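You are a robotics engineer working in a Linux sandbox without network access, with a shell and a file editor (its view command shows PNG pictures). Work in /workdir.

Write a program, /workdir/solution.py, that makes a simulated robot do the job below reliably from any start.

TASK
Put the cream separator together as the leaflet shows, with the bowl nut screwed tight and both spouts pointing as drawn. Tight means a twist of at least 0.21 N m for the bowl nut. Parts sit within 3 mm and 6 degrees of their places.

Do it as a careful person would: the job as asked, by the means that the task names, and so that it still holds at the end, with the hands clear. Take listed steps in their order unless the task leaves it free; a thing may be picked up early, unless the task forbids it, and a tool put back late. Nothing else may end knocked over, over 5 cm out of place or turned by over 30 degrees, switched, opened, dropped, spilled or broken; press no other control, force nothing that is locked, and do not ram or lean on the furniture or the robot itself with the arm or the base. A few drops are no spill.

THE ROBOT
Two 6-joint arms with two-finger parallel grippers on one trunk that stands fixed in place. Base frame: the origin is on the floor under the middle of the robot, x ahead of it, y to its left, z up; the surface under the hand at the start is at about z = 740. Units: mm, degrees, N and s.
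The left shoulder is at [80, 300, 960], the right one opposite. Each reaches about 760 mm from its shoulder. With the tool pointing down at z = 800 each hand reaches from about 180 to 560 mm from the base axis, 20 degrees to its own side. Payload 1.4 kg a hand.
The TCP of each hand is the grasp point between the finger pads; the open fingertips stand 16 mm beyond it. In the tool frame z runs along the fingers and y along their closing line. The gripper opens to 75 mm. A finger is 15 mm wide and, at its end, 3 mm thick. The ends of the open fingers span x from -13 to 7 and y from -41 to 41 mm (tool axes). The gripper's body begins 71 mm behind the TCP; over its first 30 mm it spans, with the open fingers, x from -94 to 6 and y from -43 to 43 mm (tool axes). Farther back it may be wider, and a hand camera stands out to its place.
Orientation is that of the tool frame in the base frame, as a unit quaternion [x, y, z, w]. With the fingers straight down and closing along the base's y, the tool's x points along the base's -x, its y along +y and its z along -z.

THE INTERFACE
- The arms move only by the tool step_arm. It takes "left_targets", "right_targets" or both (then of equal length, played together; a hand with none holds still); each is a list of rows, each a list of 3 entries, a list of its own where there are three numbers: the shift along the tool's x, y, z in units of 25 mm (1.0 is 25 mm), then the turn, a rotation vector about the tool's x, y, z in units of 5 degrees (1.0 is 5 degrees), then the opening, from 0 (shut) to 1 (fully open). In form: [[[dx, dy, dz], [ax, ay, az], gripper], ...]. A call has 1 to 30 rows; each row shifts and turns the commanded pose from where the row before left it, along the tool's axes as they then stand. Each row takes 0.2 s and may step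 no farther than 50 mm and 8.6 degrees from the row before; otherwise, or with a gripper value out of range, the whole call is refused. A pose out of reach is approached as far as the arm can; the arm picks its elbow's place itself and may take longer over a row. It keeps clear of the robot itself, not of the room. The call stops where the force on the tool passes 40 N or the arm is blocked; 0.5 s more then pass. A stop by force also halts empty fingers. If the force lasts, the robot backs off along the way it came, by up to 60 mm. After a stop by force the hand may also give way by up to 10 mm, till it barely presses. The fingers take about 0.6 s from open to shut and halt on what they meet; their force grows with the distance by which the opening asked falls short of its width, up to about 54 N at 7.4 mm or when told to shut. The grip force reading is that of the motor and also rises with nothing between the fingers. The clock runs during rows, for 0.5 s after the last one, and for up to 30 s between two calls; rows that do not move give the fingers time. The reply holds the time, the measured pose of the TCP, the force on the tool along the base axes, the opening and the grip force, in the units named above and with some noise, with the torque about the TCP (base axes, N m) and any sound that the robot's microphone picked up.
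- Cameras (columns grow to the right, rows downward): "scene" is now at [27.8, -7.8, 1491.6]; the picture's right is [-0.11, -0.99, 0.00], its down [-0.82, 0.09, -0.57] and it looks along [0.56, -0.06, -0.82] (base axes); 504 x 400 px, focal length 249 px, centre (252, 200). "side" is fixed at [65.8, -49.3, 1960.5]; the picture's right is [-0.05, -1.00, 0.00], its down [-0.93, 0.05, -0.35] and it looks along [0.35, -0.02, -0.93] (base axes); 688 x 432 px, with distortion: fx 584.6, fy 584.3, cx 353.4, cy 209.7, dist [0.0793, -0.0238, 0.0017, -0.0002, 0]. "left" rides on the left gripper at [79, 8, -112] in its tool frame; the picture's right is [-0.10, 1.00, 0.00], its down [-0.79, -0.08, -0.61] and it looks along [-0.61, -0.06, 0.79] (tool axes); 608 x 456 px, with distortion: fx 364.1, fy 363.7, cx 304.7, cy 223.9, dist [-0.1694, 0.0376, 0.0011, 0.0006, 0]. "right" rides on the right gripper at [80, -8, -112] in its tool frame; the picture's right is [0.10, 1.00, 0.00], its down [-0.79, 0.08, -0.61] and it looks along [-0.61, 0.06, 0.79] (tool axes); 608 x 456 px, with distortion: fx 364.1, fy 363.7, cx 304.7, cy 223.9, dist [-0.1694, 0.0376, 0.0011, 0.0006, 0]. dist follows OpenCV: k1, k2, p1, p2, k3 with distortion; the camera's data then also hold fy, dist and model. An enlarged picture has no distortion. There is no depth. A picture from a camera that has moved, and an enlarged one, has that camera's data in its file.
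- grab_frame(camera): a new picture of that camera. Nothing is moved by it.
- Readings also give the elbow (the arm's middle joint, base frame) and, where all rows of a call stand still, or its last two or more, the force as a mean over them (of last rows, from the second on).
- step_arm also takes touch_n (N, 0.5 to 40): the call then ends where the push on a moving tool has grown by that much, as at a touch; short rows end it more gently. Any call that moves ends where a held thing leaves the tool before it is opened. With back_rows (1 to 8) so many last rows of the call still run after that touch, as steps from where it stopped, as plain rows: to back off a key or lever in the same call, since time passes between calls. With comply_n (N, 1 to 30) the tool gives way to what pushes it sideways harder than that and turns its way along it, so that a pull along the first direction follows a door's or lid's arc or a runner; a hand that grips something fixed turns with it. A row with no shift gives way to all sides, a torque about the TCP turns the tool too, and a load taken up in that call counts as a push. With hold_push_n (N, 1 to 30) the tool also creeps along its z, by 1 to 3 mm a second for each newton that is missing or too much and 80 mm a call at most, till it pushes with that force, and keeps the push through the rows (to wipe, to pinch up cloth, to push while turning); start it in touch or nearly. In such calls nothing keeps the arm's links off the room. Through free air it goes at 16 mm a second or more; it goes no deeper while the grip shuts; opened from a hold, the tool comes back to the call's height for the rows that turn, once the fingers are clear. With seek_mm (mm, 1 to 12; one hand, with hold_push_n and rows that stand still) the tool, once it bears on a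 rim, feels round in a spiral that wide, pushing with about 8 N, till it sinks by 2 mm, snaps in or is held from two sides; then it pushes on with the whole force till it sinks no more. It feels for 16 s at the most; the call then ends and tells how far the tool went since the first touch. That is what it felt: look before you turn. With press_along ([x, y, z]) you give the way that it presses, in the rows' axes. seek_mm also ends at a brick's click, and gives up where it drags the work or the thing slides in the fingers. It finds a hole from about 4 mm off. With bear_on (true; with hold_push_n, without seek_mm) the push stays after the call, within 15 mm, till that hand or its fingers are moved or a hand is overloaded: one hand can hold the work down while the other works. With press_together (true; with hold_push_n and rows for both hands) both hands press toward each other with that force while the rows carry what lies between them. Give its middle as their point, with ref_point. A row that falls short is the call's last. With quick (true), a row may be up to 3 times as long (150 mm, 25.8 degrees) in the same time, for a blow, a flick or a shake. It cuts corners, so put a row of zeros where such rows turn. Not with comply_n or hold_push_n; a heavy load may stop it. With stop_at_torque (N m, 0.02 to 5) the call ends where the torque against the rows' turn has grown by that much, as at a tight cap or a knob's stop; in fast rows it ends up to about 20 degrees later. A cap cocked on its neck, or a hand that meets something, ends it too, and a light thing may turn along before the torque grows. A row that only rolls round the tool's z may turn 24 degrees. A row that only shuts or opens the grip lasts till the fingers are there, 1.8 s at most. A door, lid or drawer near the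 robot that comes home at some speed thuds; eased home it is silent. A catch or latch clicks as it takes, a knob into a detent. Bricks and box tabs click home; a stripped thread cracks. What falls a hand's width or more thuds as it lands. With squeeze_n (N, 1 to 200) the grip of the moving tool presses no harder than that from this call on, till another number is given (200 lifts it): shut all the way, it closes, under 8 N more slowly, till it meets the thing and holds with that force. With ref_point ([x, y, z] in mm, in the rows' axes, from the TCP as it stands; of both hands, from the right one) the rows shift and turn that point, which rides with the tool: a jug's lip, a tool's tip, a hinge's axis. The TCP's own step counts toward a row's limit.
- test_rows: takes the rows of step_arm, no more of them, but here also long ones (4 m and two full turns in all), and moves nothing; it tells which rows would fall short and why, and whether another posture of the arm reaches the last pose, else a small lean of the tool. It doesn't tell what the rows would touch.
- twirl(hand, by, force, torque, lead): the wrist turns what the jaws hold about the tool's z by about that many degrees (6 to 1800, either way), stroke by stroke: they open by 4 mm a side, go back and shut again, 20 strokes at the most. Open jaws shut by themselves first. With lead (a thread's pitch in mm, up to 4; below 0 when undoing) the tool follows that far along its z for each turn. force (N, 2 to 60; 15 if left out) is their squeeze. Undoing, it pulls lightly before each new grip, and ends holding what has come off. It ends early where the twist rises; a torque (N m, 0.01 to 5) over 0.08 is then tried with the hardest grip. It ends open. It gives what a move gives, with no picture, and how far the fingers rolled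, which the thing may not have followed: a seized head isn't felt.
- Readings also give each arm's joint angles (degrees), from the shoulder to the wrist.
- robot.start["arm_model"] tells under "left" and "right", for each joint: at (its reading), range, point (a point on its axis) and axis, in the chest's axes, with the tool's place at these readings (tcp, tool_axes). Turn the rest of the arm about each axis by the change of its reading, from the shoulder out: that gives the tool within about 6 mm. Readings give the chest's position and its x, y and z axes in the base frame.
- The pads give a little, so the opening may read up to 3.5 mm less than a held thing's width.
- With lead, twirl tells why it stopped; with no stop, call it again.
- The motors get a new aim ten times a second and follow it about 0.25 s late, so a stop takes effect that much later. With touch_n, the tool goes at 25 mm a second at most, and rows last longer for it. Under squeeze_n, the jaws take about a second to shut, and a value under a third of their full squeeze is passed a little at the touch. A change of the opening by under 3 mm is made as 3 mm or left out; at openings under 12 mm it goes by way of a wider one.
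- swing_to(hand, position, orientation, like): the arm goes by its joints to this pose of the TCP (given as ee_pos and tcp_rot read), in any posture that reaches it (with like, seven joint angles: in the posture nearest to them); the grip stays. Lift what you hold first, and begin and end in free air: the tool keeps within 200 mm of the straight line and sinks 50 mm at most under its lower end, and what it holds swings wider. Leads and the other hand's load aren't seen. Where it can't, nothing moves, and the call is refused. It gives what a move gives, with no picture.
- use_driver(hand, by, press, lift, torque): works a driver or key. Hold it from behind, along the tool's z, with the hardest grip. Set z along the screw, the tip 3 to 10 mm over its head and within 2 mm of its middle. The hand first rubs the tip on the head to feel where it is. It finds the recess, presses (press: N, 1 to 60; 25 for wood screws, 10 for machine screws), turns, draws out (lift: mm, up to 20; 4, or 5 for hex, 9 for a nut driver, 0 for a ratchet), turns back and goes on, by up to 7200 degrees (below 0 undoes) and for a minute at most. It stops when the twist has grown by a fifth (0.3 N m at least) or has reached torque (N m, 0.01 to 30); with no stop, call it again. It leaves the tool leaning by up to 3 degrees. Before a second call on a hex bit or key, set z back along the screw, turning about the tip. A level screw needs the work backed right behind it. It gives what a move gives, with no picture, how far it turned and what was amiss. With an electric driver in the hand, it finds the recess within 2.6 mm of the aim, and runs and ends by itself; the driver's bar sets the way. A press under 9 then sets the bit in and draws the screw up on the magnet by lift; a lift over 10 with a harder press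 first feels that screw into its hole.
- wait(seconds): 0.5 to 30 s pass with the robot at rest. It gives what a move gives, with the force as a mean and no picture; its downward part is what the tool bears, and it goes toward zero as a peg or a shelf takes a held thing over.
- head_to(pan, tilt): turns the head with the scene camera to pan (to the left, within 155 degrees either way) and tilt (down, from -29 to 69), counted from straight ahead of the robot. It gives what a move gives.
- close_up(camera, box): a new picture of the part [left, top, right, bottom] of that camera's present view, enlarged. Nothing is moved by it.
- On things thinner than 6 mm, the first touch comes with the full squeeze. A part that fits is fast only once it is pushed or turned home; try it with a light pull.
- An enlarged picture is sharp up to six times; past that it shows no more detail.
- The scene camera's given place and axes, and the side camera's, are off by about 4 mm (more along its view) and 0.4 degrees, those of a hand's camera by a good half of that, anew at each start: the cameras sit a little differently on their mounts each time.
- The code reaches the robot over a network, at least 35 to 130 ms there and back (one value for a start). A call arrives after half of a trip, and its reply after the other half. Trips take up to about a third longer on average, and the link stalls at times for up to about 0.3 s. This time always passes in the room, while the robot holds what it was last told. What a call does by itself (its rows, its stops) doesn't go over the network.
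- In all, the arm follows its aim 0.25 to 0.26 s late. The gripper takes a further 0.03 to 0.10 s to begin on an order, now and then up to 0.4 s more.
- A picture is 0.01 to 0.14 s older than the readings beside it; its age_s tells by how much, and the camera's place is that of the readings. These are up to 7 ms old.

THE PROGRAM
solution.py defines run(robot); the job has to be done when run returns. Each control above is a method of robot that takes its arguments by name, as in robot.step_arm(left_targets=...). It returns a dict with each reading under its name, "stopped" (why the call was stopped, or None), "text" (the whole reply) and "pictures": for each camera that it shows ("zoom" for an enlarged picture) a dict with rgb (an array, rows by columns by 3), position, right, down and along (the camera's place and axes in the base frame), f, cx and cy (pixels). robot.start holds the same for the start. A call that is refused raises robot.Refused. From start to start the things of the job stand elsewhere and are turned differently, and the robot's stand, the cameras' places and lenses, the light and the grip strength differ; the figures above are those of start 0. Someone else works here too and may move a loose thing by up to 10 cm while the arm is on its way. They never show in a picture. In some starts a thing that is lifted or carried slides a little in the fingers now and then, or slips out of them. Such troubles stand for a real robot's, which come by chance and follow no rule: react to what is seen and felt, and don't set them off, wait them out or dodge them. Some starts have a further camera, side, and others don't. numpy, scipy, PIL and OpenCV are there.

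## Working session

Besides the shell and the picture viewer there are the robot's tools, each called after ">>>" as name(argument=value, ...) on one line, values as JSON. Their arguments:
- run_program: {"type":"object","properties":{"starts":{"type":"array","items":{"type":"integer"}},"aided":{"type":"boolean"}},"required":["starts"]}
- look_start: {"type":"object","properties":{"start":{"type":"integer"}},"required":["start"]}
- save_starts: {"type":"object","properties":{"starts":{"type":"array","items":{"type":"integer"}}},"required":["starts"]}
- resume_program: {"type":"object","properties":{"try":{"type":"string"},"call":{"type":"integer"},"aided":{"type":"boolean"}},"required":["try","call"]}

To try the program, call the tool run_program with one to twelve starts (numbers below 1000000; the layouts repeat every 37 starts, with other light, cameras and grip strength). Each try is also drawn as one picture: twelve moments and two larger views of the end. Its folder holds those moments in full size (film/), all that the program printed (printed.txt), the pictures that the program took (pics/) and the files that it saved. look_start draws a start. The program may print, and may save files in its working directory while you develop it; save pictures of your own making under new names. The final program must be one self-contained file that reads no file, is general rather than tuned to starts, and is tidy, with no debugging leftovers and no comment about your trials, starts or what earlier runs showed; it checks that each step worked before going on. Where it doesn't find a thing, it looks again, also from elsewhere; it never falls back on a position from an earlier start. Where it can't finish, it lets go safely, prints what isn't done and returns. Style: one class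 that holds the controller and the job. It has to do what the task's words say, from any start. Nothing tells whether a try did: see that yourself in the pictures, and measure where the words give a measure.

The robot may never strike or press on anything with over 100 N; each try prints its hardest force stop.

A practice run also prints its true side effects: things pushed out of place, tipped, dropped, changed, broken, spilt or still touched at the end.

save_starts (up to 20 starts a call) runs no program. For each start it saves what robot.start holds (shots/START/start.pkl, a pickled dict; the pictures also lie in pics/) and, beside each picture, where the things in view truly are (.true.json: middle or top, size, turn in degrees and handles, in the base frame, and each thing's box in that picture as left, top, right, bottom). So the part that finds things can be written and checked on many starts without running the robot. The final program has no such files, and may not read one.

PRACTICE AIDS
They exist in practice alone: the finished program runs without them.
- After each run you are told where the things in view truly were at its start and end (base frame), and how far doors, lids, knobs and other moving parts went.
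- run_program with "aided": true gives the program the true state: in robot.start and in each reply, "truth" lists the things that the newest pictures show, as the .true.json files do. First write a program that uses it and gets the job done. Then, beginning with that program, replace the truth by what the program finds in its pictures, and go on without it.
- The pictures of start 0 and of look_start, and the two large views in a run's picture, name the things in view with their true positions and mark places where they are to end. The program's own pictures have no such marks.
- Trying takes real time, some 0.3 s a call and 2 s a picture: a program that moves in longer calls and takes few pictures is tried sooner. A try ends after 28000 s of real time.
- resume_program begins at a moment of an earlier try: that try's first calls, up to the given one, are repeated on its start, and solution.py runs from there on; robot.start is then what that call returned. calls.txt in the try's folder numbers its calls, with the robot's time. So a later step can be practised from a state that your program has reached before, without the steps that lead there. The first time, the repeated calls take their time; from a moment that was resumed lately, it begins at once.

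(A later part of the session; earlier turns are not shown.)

```bash
cd /workdir; ls; wc -l src/*; cat dev/mk.sh; cat dev/ed.py
```

```text
dev
mont.py
pics
runs
shots
solution.py
src
src_028
src_034
src_035
start0
t.py
v
   242 src/a_geo.py
   209 src/b_shapes.py
   125 src/c_pics.py
    63 src/d_parts.py
   260 src/e_see.py
   125 src/f_find.py
   170 src/g_move.py
   134 src/h_plan.py
   552 src/j_job.py
  1880 total
cd /workdir/dev; (cat ../src/[a-z]_*.py dbg.py; echo "RES=None;UPTO=99"; echo "$2"; cat $1) > ../solution.py; python -m pyflakes ../solution.py 2>/dev/null | head
def sub(f,*pairs):
    f='/workdir/src/'+f+'.py';s=open(f).read()
    for a,b in zip(pairs[::2],pairs[1::2]):
        if isinstance(a,tuple):
            i=s.index(a[0]);j=s.index(a[1],i+1) if a[1] else len(s);s=s[:i]+b+s[j:]
        else:
            assert s.count(a)==1,(s.count(a),a);s=s.replace(a,b)
    open(f,'w').write(s)
```

```bash
cd /workdir; cat src/j_job.py
```

```text
    # -------------------------------------------------------------- measuring near by

    def on_axis(self, thing):
        foot = self.where(thing)[:3, 3] - spot(self.base)
        return norm(foot[:2]) < 15 and foot[2] > 95

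    def near_view(self, hand, thing, margin):
        return self.close_view(hand, apply(self.where(thing), thing.form.middle), thing.form.bound + margin)

    def seek(self, views, thing, places, shifts, step):
        """Take a thing to have the pose, with one of the shifts, in which the views show it best. Returns the ranking."""
        finds = []
        for place in places:
            self.believe(thing, place)
            scores = sum(self.likeness(view, thing, shifts, step) for view in views) - 0.003 * norm(shifts, axis=1).clip(0, 30)
            finds.append((-scores.max(), len(finds), pose(shifts[scores.argmax()]) @ place))
        self.believe(thing, min(finds)[2])
        return [place for _, _, place in sorted(finds)]

    def shown(self, views, thing, landmarks=()):
        """Fit a thing to the views. Returns how well each of them then shows it."""
        self.fit(views, [thing, *landmarks])
        return [self.likeness(view, thing)[0] for view in views]

    def confirm(self, views, thing, landmarks=(), floor=TABLE - 5):
        if max(self.shown(views, thing, landmarks)) < (0.2 if thing.hand else 0.32) or self.where(thing)[2, 3] < floor:
            self.forget(thing)
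            raise Trouble("it is not where it was expected")

    def track(self, views, thing, places, shifts, step, landmarks=()):
        """Fit a thing as it is believed to lie, unless it shows clearly better in another pose."""
        score, steady = sum(self.shown(views, thing, landmarks)), dict(vars(thing))
        self.seek(views, thing, places, shifts, step)
        if sum(self.shown(views, thing, landmarks)) < 1.15 * score + 0.03:
            vars(thing).update(steady)
        self.confirm(views, thing, landmarks)

    def measure_loose(self, hand, thing):
        known = placed(thing)
        leans = lean(known) > 1
        locate(thing, known, (2 * leans, 2 * leans, 3 * (leans or thing.kind in POINTED), 1.5, 1.5, 0.5))
        self.track([self.near_view(hand, thing, 30)], thing, [known], grid(steps(24, 2), steps(24, 2), [0]), 2.5)
        if norm(spot(thing) - known[:3, 3]) > 9:
            raise Trouble("it has been moved")

    def measure_held(self, thing, views, landmarks=()):
        """Find a part between the fingers, where it may have slid down and swung."""
        tool, known = self.tool(thing.hand), self.where(thing)
        pads, closing = apply(tool, thing.way.point), tool[:3, 1]
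        level = unit(np.cross(closing, UP))
        shifts = grid(np.arange(-9, min(thing.form.height, 24) - 2, 1.5), steps(6, 1.5)) @ [np.cross(closing, level), level]
        turns = [swing * closing for swing in steps(35, 5)] + [turn * UP for turn in steps(9, 3) if turn and thing.way.wall]
        places = [pose(pads, turn) @ pose(-pads) @ known for turn in turns]
        self.track(views, thing, places, shifts, 1.5, landmarks)

    def look_at_stack(self, thing):
        """Pictures of the stack and a part, and the landmarks that correct each camera's pose in them."""
        low, high = TABLE + (0 if thing.way.play else 90), max(self.where(part)[2, 3] + part.form.height for part in self.stack + [thing]) + 12
        middle, radius = np.r_[spot(self.base)[:2], (low + high) / 2], max(72, (high - low) / 2 + 10, 1.3 * thing.form.bound)
        landmarks = [part for part in self.stack if part.kind not in ("ring", "disc") or part is self.stack[-1]]
        views = [self.close_view(hand, middle, radius) for hand in HANDS]
        for view in views:
            self.register(view, [landmarks], [view.slack], 16 if self.parked(view.camera) else 8)
        if thing.way.play:
            views.append(self.close_view("scene", middle, radius))
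        self.fit(views, landmarks, reach=2)
        return views, landmarks

    def measure_fitted(self, thing):
        """Find a part along the stack's axis. Returns its offset from its seat."""
        seat, known, pointed = self.seat(thing.kind), placed(thing), thing.kind in POINTED
        lowest = -NUT_TRAVEL if thing.kind == "nut" else 0
        locate(thing, known, (2, 2, 4 * pointed, 1, 1, 3))
        views, landmarks = self.look_at_stack(thing)
        heights = np.arange(lowest + 4, TABLE + thing.way.stops[0] - seat[2], 10)
        places = [pose(seat + height * UP, (yaw(known) + turn) * UP) for height, turn in product(heights, steps(8 * pointed, 4))]
        self.seek(views, thing, places + [known], grid(steps(3, 1.5), steps(3, 1.5), range(-5, 5)), 1.5)
        self.confirm(views, thing, landmarks, seat[2] + lowest - (2 if thing.kind == "disc" else 4))
        return spot(thing) - seat

    def measure_heading(self, spout):
        """Find where a spout in the stack points. Returns the turn that it lacks."""
        views, landmarks = self.look_at_stack(spout)
        self.seek(views, spout, [swung(placed(spout), spot(spout), turn) for turn in steps(30, 1.5)], np.zeros((1, 3)), 2)
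        self.fit(views, landmarks)
        return self.amiss(spout)

    # -------------------------------------------------------------- handling

    def caught(self, thing):
        """Whether a part is so far down on the stack that it stays there if it is let go."""
        return self.on_axis(thing) and self.where(thing)[2, 3] < TABLE + thing.way.caught

    def started(self, thing):
        """Whether the nut is on its thread or the plug in its socket, where they are not to be pulled."""
        place = pose(-self.seat(thing.kind)) @ self.where(thing)
        return thing.kind in ("nut", "plug") and self.caught(thing) and lean(place) < 7 and norm(place[:2, 3]) < 3

    def close_in(self, hand, poses, point):
        """Bring a point of the open fingers from above a part to its grasp."""
        for goal, step, tolerance in zip(poses[1:], (10, 6), (1.3, 0.8)):
            self.line(hand, goal, step)
            error = self.settle(hand, goal, point, tolerance, 6)
            if norm(error[:2]) > 4 or abs(error[2]) > 6:
                raise Trouble("the hand is held back")

    def reach(self, hand, tool, opening):
        """Bring an empty hand to a pose, with the other one out of its way."""
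        self.park(OTHER[hand])
        self.arms[hand].opening = opening
        self.travel(hand, self.solve(hand, tool))

    def grip(self, thing, plan):
        hand, way = plan.hand, thing.way
        self.reach(hand, approach(way, placed(thing) @ plan.tool, plan.cramped)[0], way.opening)
        if self.on_axis(thing):
            self.measure_fitted(thing)
        else:
            self.measure_loose(hand, thing)
        self.tried.append(plan)
        self.close_in(hand, approach(way, placed(thing) @ plan.tool, plan.cramped), way.point)
        if not max(0.4, way.width - 5) < self.work_fingers(hand, 0, way.force) < way.width + 4:
            raise Trouble("the fingers missed it")
        hold = inv(self.tool(hand)) @ placed(thing)
        hold[1, 3] -= apply(hold, way.height * UP)[1] + plan.side * way.wall
        locate(thing, hold, (2.5, 4, 2.5, 2, 1, 2) if way.wall else (1.5, 4, 1.5, 2, 1, 2), way.point).hand = hand
        if not self.started(thing):
            self.line(hand, raised(self.tool(hand), 28), 5)
            self.measure_held(thing, [self.near_view(hand, thing, 16)])

    def bring(self, thing, place):
        """Move a held part straight to a pose and let it come to rest there."""
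        way = straight(self.where(thing), place, 5)
        if len(way) > 2:
            self.carry(thing, way)
        self.settle(thing.hand, place @ inv(placed(thing)), apply(placed(thing), 5 * UP), 0.8, 6)

    def align(self, thing, plan, height):
        """Bring a held part to a height over its seat, looking again until it is there."""
        if abs(self.where(thing)[2, 3] - TABLE - height) > 18 or self.where(thing)[2, 3] < TABLE + height - 3:
            self.line(thing.hand, raised(self.tool(thing.hand), TABLE + height - self.where(thing)[2, 3]), 6)
        for _ in range(3):
            self.measure_held(thing, *self.look_at_stack(thing))
            self.revise(thing, plan)
            seen, place = self.where(thing), self.goal(thing, plan, height)
            self.bring(thing, place)
            if lean(seen) < 4 and norm((place - seen)[:2, 3]) < 8:
                return

    def lower(self, thing, place):
        """Lower a held part in short steps until it is home, turning or shifting it gently where it hangs."""
        arm, leeway = self.arms[thing.hand], 3 if thing.way.drop else 0.8 + 0.8 * thing.way.weight
        unloaded, level, push, hangs = arm.command - arm.angles - arm.play, np.inf, 0, 0
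        for count in range(40):
            start, wiggle = self.where(thing), 0
            gap = (start - place)[2, 3]
            if gap < level - 1.5:
                level, push, hangs = gap, 0, 0
            if gap < leeway or hangs > (8 if thing.kind == "bottom" else 2):
                break
            step = min(gap + 1.5, np.clip(2 * count - 3, 3, 9))
            if push > 5.5:
                step, hangs = 0.7, hangs + 1
                if thing.kind == "bottom" and gap > 4.5:
                    place = swung(place, place[:3, 3], -8)
                else:
                    wiggle = min(hangs, 3) * (1.3 if thing.form.radius > 50 else 0.8)
            goal, push = raised(blend(start, raised(place, gap), 0.6), -step), push + step
            self.carry(thing, [start, *(pose(wiggle * side) @ goal for side in WIGGLE if wiggle), goal])
        self.send(thing.hand, [arm.angles + unloaded + 0.5 * arm.play])
        return gap < leeway + 0.4

    def bear_down(self, thing, force, travel=0.0):
        """Push a held part straight down, commanding each soft joint as much farther as its share of the force takes."""
        hand, arm = thing.hand, self.arms[thing.hand]
        frames = self.true_chain(hand, arm.angles, self.posture(hand).load)
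        slope = jacobian(frames, apply(frames[-1], spot(thing)))
        ahead = np.linalg.solve(slope, (0, 0, 0, 0, 0, -travel)) - force * np.degrees(slope[5]) / 1000 / STIFFNESS
        self.send(hand, np.linspace(arm.command, arm.command + ahead, 6)[1:])

    def press_home(self, plug, force):
        self.work_fingers(plug.hand, 0)
        self.bear_down(plug, 0.3 * force, self.where(plug)[2, 3] - self.seat("plug")[2])
        for share in (0.25, 0.25, 0.2, -0.5, -0.5):
            self.bear_down(plug, share * force)

    def withdraw(self, hand, way):
        for goal in approach(way, self.tool(hand))[1::-1]:
            if self.solve(hand, goal) is not None:
                self.line(hand, goal, 9)

    def let_go(self, thing):
        """Open the fingers and draw the hand back to where it sees the part."""
        hand = thing.hand
        locate(thing, self.where(thing)).hand = None
        self.work_fingers(hand, thing.way.opening)
        self.withdraw(hand, thing.way)

    def set_aside(self, thing, plan):
        """Put a held part down on a free spot. Unless it is left standing there, it has to be found anew."""
        hand, hold = thing.hand, inv(placed(thing))
        self.travel(hand, self.solve(hand, raised(plan.place @ hold, 40 + sunk(thing.way, plan.place @ hold))))
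        self.measure_held(thing, [self.near_view(hand, thing, 16)])
        fall = sunk(thing.way, plan.place @ inv(placed(thing)))
        self.bring(thing, raised(plan.place, fall + 18))
        self.lower(thing, raised(plan.place, fall))
        self.let_go(thing)
        locate(thing, plan.place)
        if lean(plan.place) > 1 or fall > 8:
            self.forget(thing)

    def put_on(self, thing, plan):
        """Take a held part to its seat and leave it there."""
        hand, stops = thing.hand, thing.way.stops
        if not self.on_axis(thing):
            self.travel(hand, self.solve(hand, self.goal(thing, plan, stops[0] + 10) @ inv(placed(thing))))
        if len(stops) > 1 and self.where(thing)[2, 3] > TABLE + stops[0] - 8:
            self.align(thing, plan, stops[0])
        for _ in range(3):
            if self.started(thing):
                break
            self.align(thing, plan, stops[-1])
            if self.lower(thing, self.goal(thing, plan)):
                break
        if not self.caught(thing):
            raise Trouble("it does not go on")
        if thing.kind == "nut":
            self.sweep(hand, self.sweep_range(hand, plan.tilt)[-2], PITCH / 360)
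        if thing.kind == "plug":
            self.press_home(thing, min(20 + 4 * len(self.tried), 32))
            self.centre(thing)
        elif thing.way.play and self.where(thing)[2, 3] < self.seat(thing.kind)[2] + 3:
            middle = spot(self.stack[-1] if thing.kind == "float" else self.base)
            self.bring(thing, pose(np.r_[middle[:2], self.where(thing)[2, 3]], yaw(plan.place) * UP))
            self.bear_down(thing, thing.way.weight)
        self.let_go(thing)

    def centre(self, plug):
        """The cups' plays add up, so lift the tank a little by the plug and nudge the chamber onto the base's axis with it."""
        chamber, floater, tank = self.stack[-3:]
        middle = spot(self.base) + floater.sway * (-0.4, -0.4, 0) + (tank.way.seat + 1) * UP
        self.bear_down(plug, -tank.way.weight)
        for count in range(8):
            locate(tank, placed(tank), (2, 2, 0, 3, 3, 3))
            self.look_at_stack(plug)
            lag = (middle - spot(chamber)) * (1, 1, 0)
            lead, tool = 1.5 * unit(lag) * (count < 6 and norm(lag) > 1 + 0.1 * count), self.tool(plug.hand)
            if not lead.any() and norm((middle - spot(tank))[:2]) < 1:
                break
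            self.settle(plug.hand, pose(middle + lead) @ inv(unturned(placed(tank))) @ tool, apply(inv(tool), spot(tank)), 0.5, 6)
        self.bear_down(plug, tank.way.weight, max(0, spot(tank)[2] - middle[2] + 1))

    def tuck_in(self, ring):
        """Stroke a ring that rides on the rim of the bowl's bottom inward, with the shut fingers."""
        seat = self.seat("ring")
        offset = (spot(ring) - seat) * (1, 1, 0)
        outward = unit(offset - 20 * placed(ring)[:3, 2] * (1, 1, 0))

        def poses(heading):
            track = ((31 + norm(offset), 75), (31 + norm(offset), 16), (31 + norm(offset), 4), (27, 4))
            return [slanted(seat + radius * outward + height * UP, heading, 25) @ pose((-5, 0, -16)) for radius, height in track]

        hand, heading = self.handiest(0, range(-180, 180, 10), poses)
        high, above, touch, inside = poses(heading)
        self.reach(hand, high, 0)
        self.look_at_stack(ring)
        self.close_in(hand, (high, above), (5, 0, 16))
        for goal in (touch, inside, above, high):
            self.line(hand, goal, 3)

    def accept(self, thing):
        """Count a part as fitted if it is seen in its place; the nut is first screwed down."""
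        offset, play = self.measure_fitted(thing), thing.way.play
        rim = offset[2] + min(thing.form.radius, 52) * np.radians(lean(placed(thing)))
        if thing.kind == "nut" and self.started(thing):
            self.screw_down(thing)
        elif norm(offset[:2]) < 2.5 + 1.5 * play and rim < 2.6 and abs(self.amiss(thing)) < 3:
            thing.sway = spot(thing) - spot(self.stack[-1])
            locate(thing, pose(self.seat(thing.kind), yaw(placed(thing)) * UP), (0, 0, 3 * (thing.kind in POINTED), play, play, 0))
        else:
            return False
        self.stack.append(thing)
        return True

    # -------------------------------------------------------------- the nut

    def nut_grasp(self, heading, tilt, depth=0.0):
        return grasp(HANDLING["nut"], pose(self.seat("nut") - depth * UP), heading, tilt)

    def sweep_range(self, hand, tilt):
        """The headings, first to last, through which a hand can turn the nut without a break."""
        middle, runs = bearing(spot(self.base) - SHOULDER[hand]), [[]]
        for heading in middle - steps(100, 5):
            feasible = self.effort(hand, [self.nut_grasp(heading, tilt, depth) for depth in (13, -5)])[0] < np.inf
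            runs = runs[:-1] + [runs[-1] + [heading]] if feasible else runs + [[]]
        return max(runs, key=len)

    def sweep(self, hand, end, sink=0.0):
        """Swing the hand about the stack's axis to a heading, sinking by so much for each degree."""
        start = self.tool(hand)
        angle = wrap(end - self.arms[hand].angles[0]) - wrap(bearing(start[:, 1]) - 90 - self.arms[hand].angles[0])
        turns = np.linspace(0, angle, int(abs(angle) / 7) + 2)
        self.trace(hand, [raised(swung(start, spot(self.base), turn), -sink * abs(turn)) for turn in turns])
        return self.reply[hand + "_ft_torque"][2]

    def screw_down(self, nut):
        """Run the nut down its thread stroke by stroke, and tighten it."""
        way = nut.way
        hand, tilt = max(product(HANDS, range(15, 46, 5)), key=lambda pair: len(self.sweep_range(*pair)) - pair[1] / 6)
        headings, twist = self.sweep_range(hand, tilt)[1:-1], 0
        entry = min(headings, key=lambda heading: self.effort(hand, approach(way, self.nut_grasp(heading, tilt))[1:])[0])
        poses = approach(way, grasp(way, pose(spot(nut)), entry, tilt))
        self.park(OTHER[hand])
        self.arms[hand].opening = way.opening
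        self.travel(hand, lifted(hand, self.solve(hand, poses[1]), poses[1][2, 3] + 35, 3))
        self.look_at_stack(nut)
        self.close_in(hand, poses, way.point)
        for _ in range(40):
            self.sweep(hand, headings[0])
            depth = -self.measure_fitted(nut)[2]
            self.settle(hand, self.nut_grasp(headings[0], tilt, depth), way.point, 1.1, 5)
            if depth < NUT_TRAVEL - 1.6 and twist < 0.16:
                self.work_fingers(hand, 0, way.force)
                twist, tight = self.sweep(hand, headings[-1], PITCH / 360), False
            else:
                twist, tight = 0, self.tighten(hand, headings)
            self.work_fingers(hand, way.opening)
            if tight:
                self.sweep(hand, entry)
                self.withdraw(hand, way)
                if depth < NUT_TRAVEL - 3:
                    raise Trouble("it binds above its seat")
                locate(nut, pose(self.seat("nut") - NUT_TRAVEL * UP))
                return
        raise Trouble("it does not come tight")

    def tighten(self, hand, headings):
        """Turn the nut in small steps with the firmest grip. Returns whether it came to resist enough."""
        arm = self.arms[hand]
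        self.work_fingers(hand, 0)
        unloaded, twists = arm.command - arm.angles, [0]
        for heading in headings[1:]:
            twists.append(self.sweep(hand, heading, PITCH / 360))
            if min(twists[-2:]) >= TIGHT:
                break
        self.send(hand, [arm.angles + unloaded])
        return min(twists[-2:]) >= TIGHT

    # -------------------------------------------------------------- the spouts

    def aim(self, spout):
        """Turn a spout in the stack to its heading, by the end of its channel."""
        point = np.array([0, 0, 10])

        def poses(tilt):
            tool = placed(spout) @ slanted((112, 0, spout.form.lines[-1, 1, 2] - 6), 180, tilt)
            return [tool @ pose(-point - back * UP) for back in (70, 25, 0)]

        hand, tilt = self.handiest(40, range(45, 81, 5), poses)
        self.reach(hand, poses(tilt)[0], 40)
        turn = self.measure_heading(spout)
        self.close_in(hand, poses(tilt), point)
        self.work_fingers(hand, 0, 15)
        goal = swung(self.tool(hand), spot(spout), turn)
        self.line(hand, goal, 3)
        self.settle(hand, goal, point, 1.2)
        self.work_fingers(hand, 50)
        self.line(hand, goal @ pose(-70 * UP))
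        self.park(hand)

    def check_spouts(self):
        """The parts above may have turned a spout along; turning the lower one takes the upper one with it."""
        for spout in (thing for thing in self.stack[1:] if thing.kind in POINTED):
            for _ in range(4):
                if abs(self.measure_heading(spout)) < 3.5:
                    break
                self.aim(spout)
            else:
                raise Trouble(f"the {spout.kind} spout does not point as drawn")

    # -------------------------------------------------------------- lost parts

    def tumble(self, views, kind, ground, ray, shifts):
        """The part of a kind that the views show best, however it lies, as (likeness, thing); a ray leads from the ground to it."""
        form, finds = SHAPES[kind], []
        step = max(3, form.bound / 10)
        places = [pose(ground + ray * depth(form, turn, form.middle) / ray[2], turn) @ pose(-form.middle) for turn in attitudes(kind)]
        for place in self.seek(views, body(kind, np.eye(4)), places, shifts, step)[:8]:
            thing = body(kind, place, (12, 12, 12, 8, 8, 8 if len(views) > 1 else 3))
            for view in views:
                view.slack.value = np.zeros(6)
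            self.fit(views, [thing], reach=1.5 * step)
            score = np.mean(self.shown(views, thing) * np.minimum(1, [self.novelty(view, thing) / 0.65 for view in views]))
            old = lean(placed(thing)) > 10 and self.likeness(self.first_view, thing, grid(steps(2, 1), steps(2, 1), [0])).max() > 0.7 * score
            finds.append((score * (not old and spot(thing)[2] - depth(form, placed(thing)) > TABLE - 5), thing))
        return max(finds, key=lambda find: find[0])

    def suspects(self, view, kind):
        """Parts of a kind in any pose, where a view shows their colour and something new, as (likeness, thing)."""
        xs, ys, bound = range(-260, 340, 3), range(-640, 640, 3), SHAPES[kind].bound
        table, camera = apply(placed(self.base), grid(xs, ys, [0])), self.camera_frame(view)[0]

        def on_table(source, *function):
            pixels = project(source.lens, apply(inv(self.camera_frame(source)[0]), table))
            return sample(self.filtered(source, *function), pixels.reshape(len(xs), len(ys), 2))

        if view.camera == "scene":
            change = on_table(view, tones) - on_table(self.first_view, tones)
            new = norm(change - np.median(change, axis=(0, 1)), axis=2) > 0.12
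        else:
            new = self.visible(view, camera, apply(inv(camera), table)).reshape(len(xs), len(ys))
        weight = cv2.GaussianBlur(new * on_table(view, colour_field, SHAPES[kind].colour, view.wood, True), (0, 0), bound / 5).ravel()
        weight *= np.min([norm(table - SHOULDER[hand], axis=1) for hand in HANDS], axis=0) < 800
        found = []
        while len(found) < 6 and weight.max() > 0.02:
            centre = table[weight.argmax()]
            weight[norm(table - centre, axis=1) < 1.3 * bound] = 0
            ray = unit(camera[:3, 3] - centre)
            points = centre + np.outer(range(1, 330, 3), ray)
            ground = points[self.visible(view, camera, apply(inv(camera), points)).argmax()]
            found.append(self.tumble([view], kind, ground, ray, grid(*[steps(0.7 * bound, max(2.5, bound / 12))] * 2, [0])))
        return found

    def inspect(self, sighting, guess):
        """Look from two more sides at what may be a lost part, and keep it if it is one."""
        kind, middle = guess.kind, apply(placed(guess), guess.form.middle)
        ray = unit(self.camera_frame(sighting)[0][:3, 3] - middle)
        hand, views = min(HANDS, key=lambda hand: norm(middle - SHOULDER[hand])), [sighting]
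        self.inspected.append(middle)
        self.park(OTHER[hand])
        for angles in self.lookouts(hand, [middle], 2):
            self.travel(hand, angles)
            views.append(self.near_view(hand, guess, 45))
        drop = min(middle[2] - TABLE, depth(guess.form, placed(guess), guess.form.middle) + 25)
        step = max(3, guess.form.bound / 10)
        shifts = grid(step * steps(4, 1), step * steps(4, 1), np.arange(-3, 60, step)) @ np.r_[np.eye(2, 3), [ray]]
        score, thing = self.tumble(views, kind, middle - ray * drop / ray[2], ray, shifts)
        if score > 0.3 and len(views) > 1 and all(norm(spot(other) - spot(thing)) > 12 for other in self.things if other.kind == kind):
            if lean(placed(thing)) < 4:
                locate(thing, pose(spot(thing), yaw(placed(thing)) * UP))
            if lean(placed(thing)) > 135 and kind in RIMS:
                width = 2 * thing.form.radius
                thing.way = Record(**dict(vars(thing.way), height=RIMS[kind], width=width, opening=min(width + 14, SPAN)))
            self.things.append(thing)

    def promise(self, guess):
        """How well a view shows a supposed part, less for each time that its place has been inspected before."""
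        score, thing = guess
        return score * 0.75 ** sum(norm(apply(placed(thing), thing.form.middle) - middle) < 25 for middle in self.inspected)

    def outlooks(self, kind):
        """Views of the table, first from the head, then from the hands."""
        yield self.table_view()
        for hand in HANDS[::-1]:
            for angles in self.lookouts(hand, self.cells(kind), 8):
                self.park(OTHER[hand])
                self.travel(hand, angles)
                yield self.wide_view(hand)

    def search(self, kind):
        """Look for a part on the stack's axis, and then all over the table."""
        for hand in HANDS:
            self.park(hand)
        if self.tried and self.tried[-1].fitting:
            self.things.append(body(kind, self.tried[-1].place))
            with suppress(Trouble):
                self.measure_fitted(self.things[-1])
                return
        for view in self.outlooks(kind):
            guesses = self.sightings(view, kind, self.cells(kind)) + self.suspects(view, kind)
            for _ in range(3):
                guess = max(guesses, key=self.promise, default=None)
                if guess and self.promise(guess) > 0.2:
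                    guesses = without(guesses, guess)
                    self.inspect(view, guess[1])
                if kind not in self.missing():
                    return

    # -------------------------------------------------------------- the job

    def next_part(self, kind):
        """The part of a kind to go on with: the one in a hand, else the one on the stack, else the farthest."""
        if kind in self.missing():
            self.search(kind)
        found = [thing for thing in without(self.things, *self.stack) if thing.kind == kind]
        if not found:
            raise Trouble("it is not to be found")
        return max(found, key=lambda thing: (bool(thing.hand), self.on_axis(thing), spot(thing)[0]))

    def recover(self, kind):
        """After a trouble, bring the hands into free air."""
        for hand, arm in self.arms.items():
            thing = self.held(hand)
            if thing and self.caught(thing):
                self.let_go(thing)
            elif not self.parked(hand):
                if not thing:
                    self.work_fingers(hand, HANDLING[kind].opening)
                self.follow(hand, paced(hand, [arm.angles, lifted(hand, arm.angles, forward(hand, arm.angles)[2, 3] + 20, 3)]))

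    def install(self, kind):
        """Fit the next part of a kind, trying anew after each trouble."""
        self.tried, self.inspected, trouble = [], [], None
        for _ in range(16):
            try:
                if trouble:
                    trouble = None
                    self.recover(kind)
                thing = self.next_part(kind)
                if not thing.hand:
                    if self.on_axis(thing) and self.accept(thing):
                        return
                    if kind == "ring" and self.caught(thing):
                        self.tuck_in(thing)
                        continue
                    self.grip(thing, self.plan(thing))
                plan = self.tried[-1]
                self.revise(thing, plan)
                (self.put_on if plan.fitting else self.set_aside)(thing, plan)
            except (Trouble, self.robot.Refused) as error:
                trouble = error
        raise Trouble(f"{kind}: {trouble or 'it does not sit in its place'}")

    def clear_hands(self):
        """Set down what a hand still holds, and park both."""
        for hand in HANDS:
            thing = self.held(hand)
            if thing and self.caught(thing):
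                self.let_go(thing)
            elif thing:
                plan = Record(place=pose(self.free_spots(thing)[0], yaw(self.where(thing)) * UP), fitting=False)
                self.revise(thing, plan)
                self.set_aside(thing, plan)
            self.park(hand)

    def assemble(self):
        try:
            self.survey()
            for kind in PARTS:
                self.install(kind)
            self.clear_hands()
            self.check_spouts()
            print("The separator is put together.")
        except (Trouble, self.robot.Refused) as trouble:
            print(f"Stopped: {trouble}. Not done:", ", ".join(PARTS[len(self.stack[1:]):] + ("the last check of the spouts",)))
            with suppress(Trouble, self.robot.Refused):
                self.clear_hands()


def run(robot):
    Assembler(robot).assemble()
```

```bash
cd /workdir; cat src/d_parts.py src/h_plan.py; cat dev/tb.py dev/r4.py
```

```text
# ------------------------------------------------------------------ handling


def handling(kind, height, point, width, opening, force, seat, caught, stops,
             wall=0.0, drop=0.0, tilts=(15, 70), twist=0, play=0.0, weight=0.0, heading=None):
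    """How a part is taken and fitted.

    It is gripped at a height over its foot, with a point of the tool, across its axis or on
    a wall at that radius. Its foot pauses at the stops, stays on the stack once it is caught,
    and is let go a drop above its seat; these heights count from the table. Fitting may take
    a twist and leaves some play. A heading counts from the base's.
    """
    return Record(**locals())


HANDLING = {way.kind: way for way in (
    handling("bottom", 34, (1, 0, 8), 14, 42, 200, 106, 115, [126], twist=65),
    handling("ring", 2, (2, 0, 12), 4, 15, 10, 110.5, 126, [192, 131], wall=29.6, drop=11, tilts=(10, 45)),
    handling("cone", 20, (0, 0, 8), 21, 45, 25, 122.8, 140, [188]),
    handling("disc", 1, (2, 0, 10), 52, 66, 18, 124, 157, [188, 160], drop=3, tilts=(5, 45)),
    handling("neck", 17.5, (2, 0, 10), 27, 45, 18, 144.6, 157, [188, 160], tilts=(5, 55)),
    handling("hood", 53.5, (2, 0, 9), 35, 55, 30, 114.8, 128, [190, 138]),
    handling("nut", 7.5, (3, 0, 11), 32, 48, 14, 185, 186.2, [194, 192], tilts=(5, 45), twist=70),
    handling("milk", 53.5, (0, 0, 10), 4, 17, 200, 105, 110, [192, 119], wall=54.3, play=0.7, weight=0.6, heading=90),
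    handling("cream", 27, (0, 0, 8), 4, 18, 200, 157, 162, [192, 171], wall=54.3, play=0.9, weight=0.4, heading=-90),
    handling("chamber", 33, (-1, 0, 7), 4, 20, 200, 184, 189, [198], wall=54.3, play=1.3, weight=0.4),
    handling("float", 20.5, (2, 0, 10), 14, 34, 20, 193.8, 200, [232, 210], tilts=(5, 55), play=1.5),
    handling("tank", 71, (-3, 0, 3), 4, 22, 200, 220, 225, [260, 234], wall=86.5, play=1.5, weight=2.0),
    handling("plug", 81, (1, 0, 8), 18, 38, 25, 229.6, 244.5, [260, 255], drop=10.5, play=1.5),
)}
# Where a part that lies upside down is gripped across its whole width.
RIMS = {"cone": 1, "neck": 1, "hood": 12, "float": 5}
PITCH = 2.0
NUT_TRAVEL = 11.3
TIGHT = 0.38
# Shifting a part in a figure of eight, unlike in a circle, leaves the one below it unturned.
WIGGLE = [rot(angle * UP)[:, 0] for angle in (60, 0, -60, 120, 180, 240)]


def sunk(way, tool):
    """How far the fingertips, the fingers' roots or the camera would reach into the table."""
    corners = np.r_[box((-4.5, 6.5), (-way.width / 2, way.width / 2), [15]), box([-97], (-43, 43), [-50]), [(99, 0, -99)]]
    return max(0, TABLE - apply(tool, corners)[:, 2].min())


def grasp(way, place, heading, tilt, side=0):
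    """The tool's pose for gripping a part; heading and tilt count as if the part stood upright."""
    return unturned(place) @ slanted(way.height * UP, heading, tilt) @ pose((0, side * way.wall, 0) - np.array(way.point))


def approach(way, tool, steep=False):
    """The tool's poses for a look at a part, just above it, and in its grasp as far as the table allows."""
    tool = raised(tool, sunk(way, tool))
    above = raised(tool, min(SHAPES[way.kind].height - way.height + 17, 36))
    return raised(above, 25) if steep else above @ pose((0, 0, -45)), above, tool


def delivery(way, tool, foot, fitting):
    """The tool's poses for bringing a part to a foot, working it there and drawing back."""
    twisted = [swung(tool, foot, -way.twist)] if fitting and way.twist else []
    return [raised(tool, TABLE + way.stops[0] + 10 - foot[2] if fitting else 40), *twisted, *approach(way, tool)]

    # -------------------------------------------------------------- planning

    def seat(self, kind):
        """Where the foot of the next part of a kind belongs: on the axis, drawn toward that of the topmost cup."""
        below = sum(thing.kind == kind for thing in self.stack)
        cup_offset = spot([thing for thing in self.stack if thing.form.radius > 50][-1]) - spot(self.base)
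        return spot(self.base) + cup_offset * (0.7, 0.7, 0) + (HANDLING[kind].seat + 3 * below) * UP

    def amiss(self, thing):
        """The turn that would point a spout as drawn."""
        heading = thing.way.heading
        return 0 if heading is None else wrap(yaw(placed(self.base)) + heading - yaw(self.where(thing)))

    def goal(self, thing, plan, height=None):
        """The pose in which a plan leaves a part on the stack, or the same at another height over the table."""
        foot = self.seat(thing.kind) + thing.way.drop * UP
        return pose(np.r_[foot[:2], TABLE + height] if height else foot, yaw(plan.place) * UP)

    def effort(self, hand, tools):
        """How awkward the poses are for the arm, and its postures there."""
        path = []
        for tool in tools:
            path.append(self.solve(hand, tool))
            if path[-1] is None or room(path[-1]) < 0 or path[-1][2] > 60 or spare_reach(path[-1]) < 2:
                return np.inf, path
        return max((angles[5] / 70) ** 2 + 2 * np.exp(-room(angles) / 5) + 4 * np.exp(-spare_reach(angles) / 15) for angles in path), path

    def crowding(self, path, hand, thing, least):
        """How tight the hand's room is at these postures, with its fingers open round a part."""
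        gap = self.clearance(hand, path, thing.way.opening, ignore=[thing]).min()
        bulky = thing.kind in POINTED or lean(placed(thing)) > 10
        if gap < least or bulky and self.clearance(hand, path, thing.way.opening).min() < least - 4:
            return np.inf
        return 5 * np.exp((least - gap) / 6)

    def takes(self, thing, hand, tilt, side, cramped):
        """The headings from which a hand reaches a part where it is."""
        for heading in range(-180, 180, 5 if cramped else 10):
            tool = grasp(thing.way, placed(thing), heading, tilt, side)
            shallow, slope = sunk(thing.way, tool), abs(tool[2, 1])
            if shallow < 6.5 and slope < 0.4:
                effort, path = self.effort(hand, approach(thing.way, tool, cramped))
                stale = sum((old.hand, old.side) == (hand, side) and abs(old.heading - heading) < 25 for old in self.tried)
                if effort < np.inf:
                    yield Record(cost=effort + shallow + 6 * slope + 1.5 * stale, heading=heading, path=path, tool=inv(placed(thing)) @ tool)

    def puts(self, thing, hand, tilt, side, foot, fitting):
        """The poses in which a hand can let go of a part at a foot. A toppled one may be left tipped or lying."""
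        turn, safe, tips = fitting * self.amiss(thing), safe_tip(thing.form), [0]
        if not fitting and lean(placed(thing)) > 40:
            tips = [0, safe / 3, 2 * safe / 3, safe] * int(safe > 0) + [LYING.get(thing.kind, 90)]
        for tip, heading in product(tips, range(-180, 180, 10)):
            place = tipped(thing.form, foot, heading, np.copysign(tip, tilt))
            tool = grasp(thing.way, place, heading + turn, tilt, side)
            fall = sunk(thing.way, tool)
            effort, path = self.effort(hand, delivery(thing.way, raised(tool, fall), foot, fitting))
            if tip >= 90:
                effort += 25 + 20 * abs(place[:3, 2] @ unit((foot - SHOULDER[hand]) * (1, 1, 0)) + 0.35)
            if effort < np.inf and fall < 50:
                yield Record(cost=effort + tip / 20 + fall / 5, heading=heading, path=path, place=place @ pose(turn=turn * UP))

    def options(self, thing, foot, fitting, cramped):
        """The pairs of a take and a put with the same grasp, and their costs so far."""
        way, facing = thing.way, yaw(placed(thing))
        first, last = way.tilts if fitting else (-180, 175) if lean(placed(thing)) > 40 else (-15, way.tilts[1])
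        for hand, tilt, side in product(HANDS, range(first, last + 1, 5), (1, -1) if way.wall else (0,)):
            takes = list(self.takes(thing, hand, tilt, side, cramped))
            for put, take in product(self.puts(thing, hand, tilt, side, foot, fitting) if takes else (), takes):
                amiss = fitting and way.heading is not None and abs(wrap(put.heading - take.heading))
                yield Record(cost=take.cost + put.cost + min(((tilt - 20) / 20) ** 2, 6.5) + 5 * (amiss > 0) + amiss / 30,
                             hand=hand, tilt=tilt, side=side, heading=take.heading, tool=take.tool, fitting=fitting, cramped=cramped,
                             place=put.place @ pose(turn=(facing + put.heading - take.heading) * UP), paths=(take.path, put.path))

    def best_option(self, thing, free_spot=None):
        """The best way to take a part to its seat, or else to a free spot where it can be gripped anew."""
        fitting = free_spot is None
        foot = self.seat(thing.kind) + thing.way.drop * UP if fitting else free_spot
        for cramped in (False, True):
            best, tight = Record(cost=np.inf), {}
            for option in sorted(self.options(thing, foot, fitting, cramped), key=lambda option: option.cost):
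                if option.cost > best.cost - 0.5:
                    break
                for path, least in zip(option.paths, (-2 if cramped else 2, -4 if fitting else 0)):
                    if id(path) not in tight and option.cost < np.inf:
                        tight[id(path)] = self.crowding(path, option.hand, thing, least)
                    option.cost += tight.get(id(path), 0)
                best = min(best, option, key=lambda option: option.cost)
            if best.cost < np.inf:
                return best
        return None

    def free_spots(self, thing):
        """Empty pegs for an upright disc and bare table for other parts, the handiest first."""
        if thing.kind == "disc" and lean(self.where(thing)) <= 40:
            spots = [foot for rack in self.things if rack.kind == "rack" for foot in apply(placed(rack), PEGS + PERCH["disc"] * UP)]
            others, margin = self.loose(), 5
        else:
            spots = apply(placed(self.base), grid(range(-140, 141, 40), range(-400, 401, 40), [0]))
            others, margin = without(self.things, thing), 50
        spots = [foot for foot in spots if all(
            distance(other.form, apply(inv(placed(other)), [foot + 10 * UP])) > thing.form.radius + margin for other in others)]
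        return sorted(spots, key=lambda foot: norm(abs(foot[:2]) - (440, 230)) + 0.3 * norm(foot - self.where(thing)[:3, 3]))

    def plan(self, thing):
        plan, known = self.best_option(thing), placed(thing)
        for foot in [] if plan else self.free_spots(thing)[:8]:
            self.believe(thing, pose(foot, yaw(known) * UP))
            onward = lean(known) > 40 or self.best_option(thing)
            self.believe(thing, known)
            plan = onward and self.best_option(thing, foot)
            if plan:
                break
        if not plan:
            raise Trouble("there is no way to grip it")
        return plan

    def revise(self, thing, plan):
        """Keep a plan within reach of a part that has shifted in the fingers: turn it otherwise, or set it aside."""
        others = [] if self.on_axis(thing) else [(pose(foot), False) for foot in self.free_spots(thing)[:8]]
        for (place, fitting), turn in product([(plan.place, plan.fitting)] + others, sorted(steps(180, 10), key=abs)):
            place = swung(place, place[:3, 3], turn)
            path = [self.solve(thing.hand, tool) for tool in delivery(thing.way, place @ inv(placed(thing)), place[:3, 3], fitting)]
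            if all(angles is not None for angles in path) and self.clearance(thing.hand, path, thing.way.opening).min() > -9:
                plan.place, plan.fitting = place, fitting
                return

    def handiest(self, opening, variants, poses):
        """The hand and the variant whose poses are the easiest to reach and the clearest of all else."""
        def cost(pair):
            effort, path = self.effort(pair[0], poses(pair[1]))
            return effort if effort == np.inf else effort + np.exp(-self.clearance(pair[0], path, opening) / 3).sum()

        return min(product(HANDS, variants), key=cost)
from off import *
def tum(d,m,i=-1):
    A=Assembler.__new__(Assembler);x=thaw(A,[b for n,t,b in snaps(RD(d)) if n==m and t=='tumble'][i])
    A.first_view.lens['rgb']=cv2.imread(RD(d)+'/first.png')[...,::-1].copy()
    for v in x[0]:
        if v.lens['f']==900:v.lens['rgb']=cv2.imread(max((f for f in glob.glob(RD(d)+'/table*.png') if int(f.split('table')[1][:-4])<=m),key=lambda f:int(f.split('table')[1][:-4])))[...,::-1].copy()
        else:pic(d,v.lens)
    return (A,*x)
def after(d,n):
    "state with the thing found by the last inspection before call n"
    m=max(m for m,t,b in snaps(RD(d)) if t=='tumble' and m<=n);A,V,kind,*x=tum(d,m);s,t=A.tumble(V,kind,*x)
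    if lean(placed(t))<4:locate(t,pose(spot(t),yaw(placed(t))*UP))
    A.things.append(t);return A,t,V,s
class Done(Exception):pass
NM={'bottom':'bowl bottom','ring':'rubber ring','cone':'distributor cone','disc':'cone disc','neck':'necked disc','hood':'bowl hood','milk':'milk spout','cream':'cream spout','chamber':'float chamber','float':'float','nut':'bowl nut','plug':'tank stopper','tank':'milk tank'}
class Sab(Dbg):
    cut=None
    def rows(s,h,path):
        r=super().rows(h,path)
        if s.cut is not None:
            for x in r[s.cut:]:x[2]=s.wide
        return r
    def truth(s,k):
        T={}
        for b in([60,60,252,330],[252,60,480,200],[252,200,480,330]):
            for t in s.robot.close_up(camera='scene',box=b).get('truth') or []:
                if t['name']==NM[k] and not(k=='disc' and t['centre'][2]==768 and t['tilt']<3):T[str(t['centre'])]=t
        return ' '.join('%s tilt %s'%(np.array(t['centre']).astype(int),t['tilt']) for t in T.values())
    def search(s,k):
        for h in HANDS:s.park(h)
        s.log('TRUTH',s.truth(k));return super().search(k)
    def put_on(s,t,plan):
        h=t.hand
        if not s.dropped:
            s.dropped=True;path=s.route(h,s.solve(h,s.goal(t,plan,t.way.stops[0]+10)@inv(placed(t))))
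            k=min(int(s.rng.integers(3,7)),len(path)-4);s.cut=k;s.wide=min(1,(t.way.opening+6)/75);s.forget(t)
            try:s.follow(h,path[:k+3])
            except Trouble:pass
            s.cut=None;s.log('SABOTAGE',t,k,s.tool(h));s.work_fingers(h,s.wide*75);s.snap('dropped',t.kind);raise Trouble('dropped')
        if FULL:return super().put_on(t,plan)
        s.travel(h,s.solve(h,s.goal(t,plan,t.way.stops[0]+10)@inv(placed(t))));s.align(t,plan,t.way.stops[0]);s.log('RECOVERED',t)
        p=Record(place=pose(s.home[:3,3],yaw(s.where(t))*UP),fitting=False)
        try:s.revise(t,p);s.set_aside(t,p)
        except Trouble:s.forget(t);s.work_fingers(h,70)
        raise Done()
def run(robot):
    A=Sab(robot,RES[1] if RES else 0);kinds=list(KINDS)
    if RES:
        A.__dict__.update(resume(robot,*RES).__dict__)
    else:A.survey();A.rng=np.random.default_rng(int(spot(A.base)[0]*100))
    for i,k in enumerate(kinds):
        A.robot.limit=A.robot.n+(LIM if 'LIM' in globals() else 220)
        try:
            if not(RES and i==0):
                A.dropped=FULL and k=='disc' and i not in(3,6);A.tried=[];A.home=placed(A.next_part(k))
            A.install(k)
        except Done:pass
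        except Exception:
            A.log('FAILED',k,traceback.format_exc()[-600:])
            if FULL:break
            A.robot.limit=1e9
            for h in HANDS:
                if A.held(h):A.forget(A.held(h));A.work_fingers(h,70)
            if k=='disc' and k in A.missing():A.things.append(body('disc',pose((-900,0,0))))
    A.robot.limit=1e9;A.clear_hands();A.snap('end')
```

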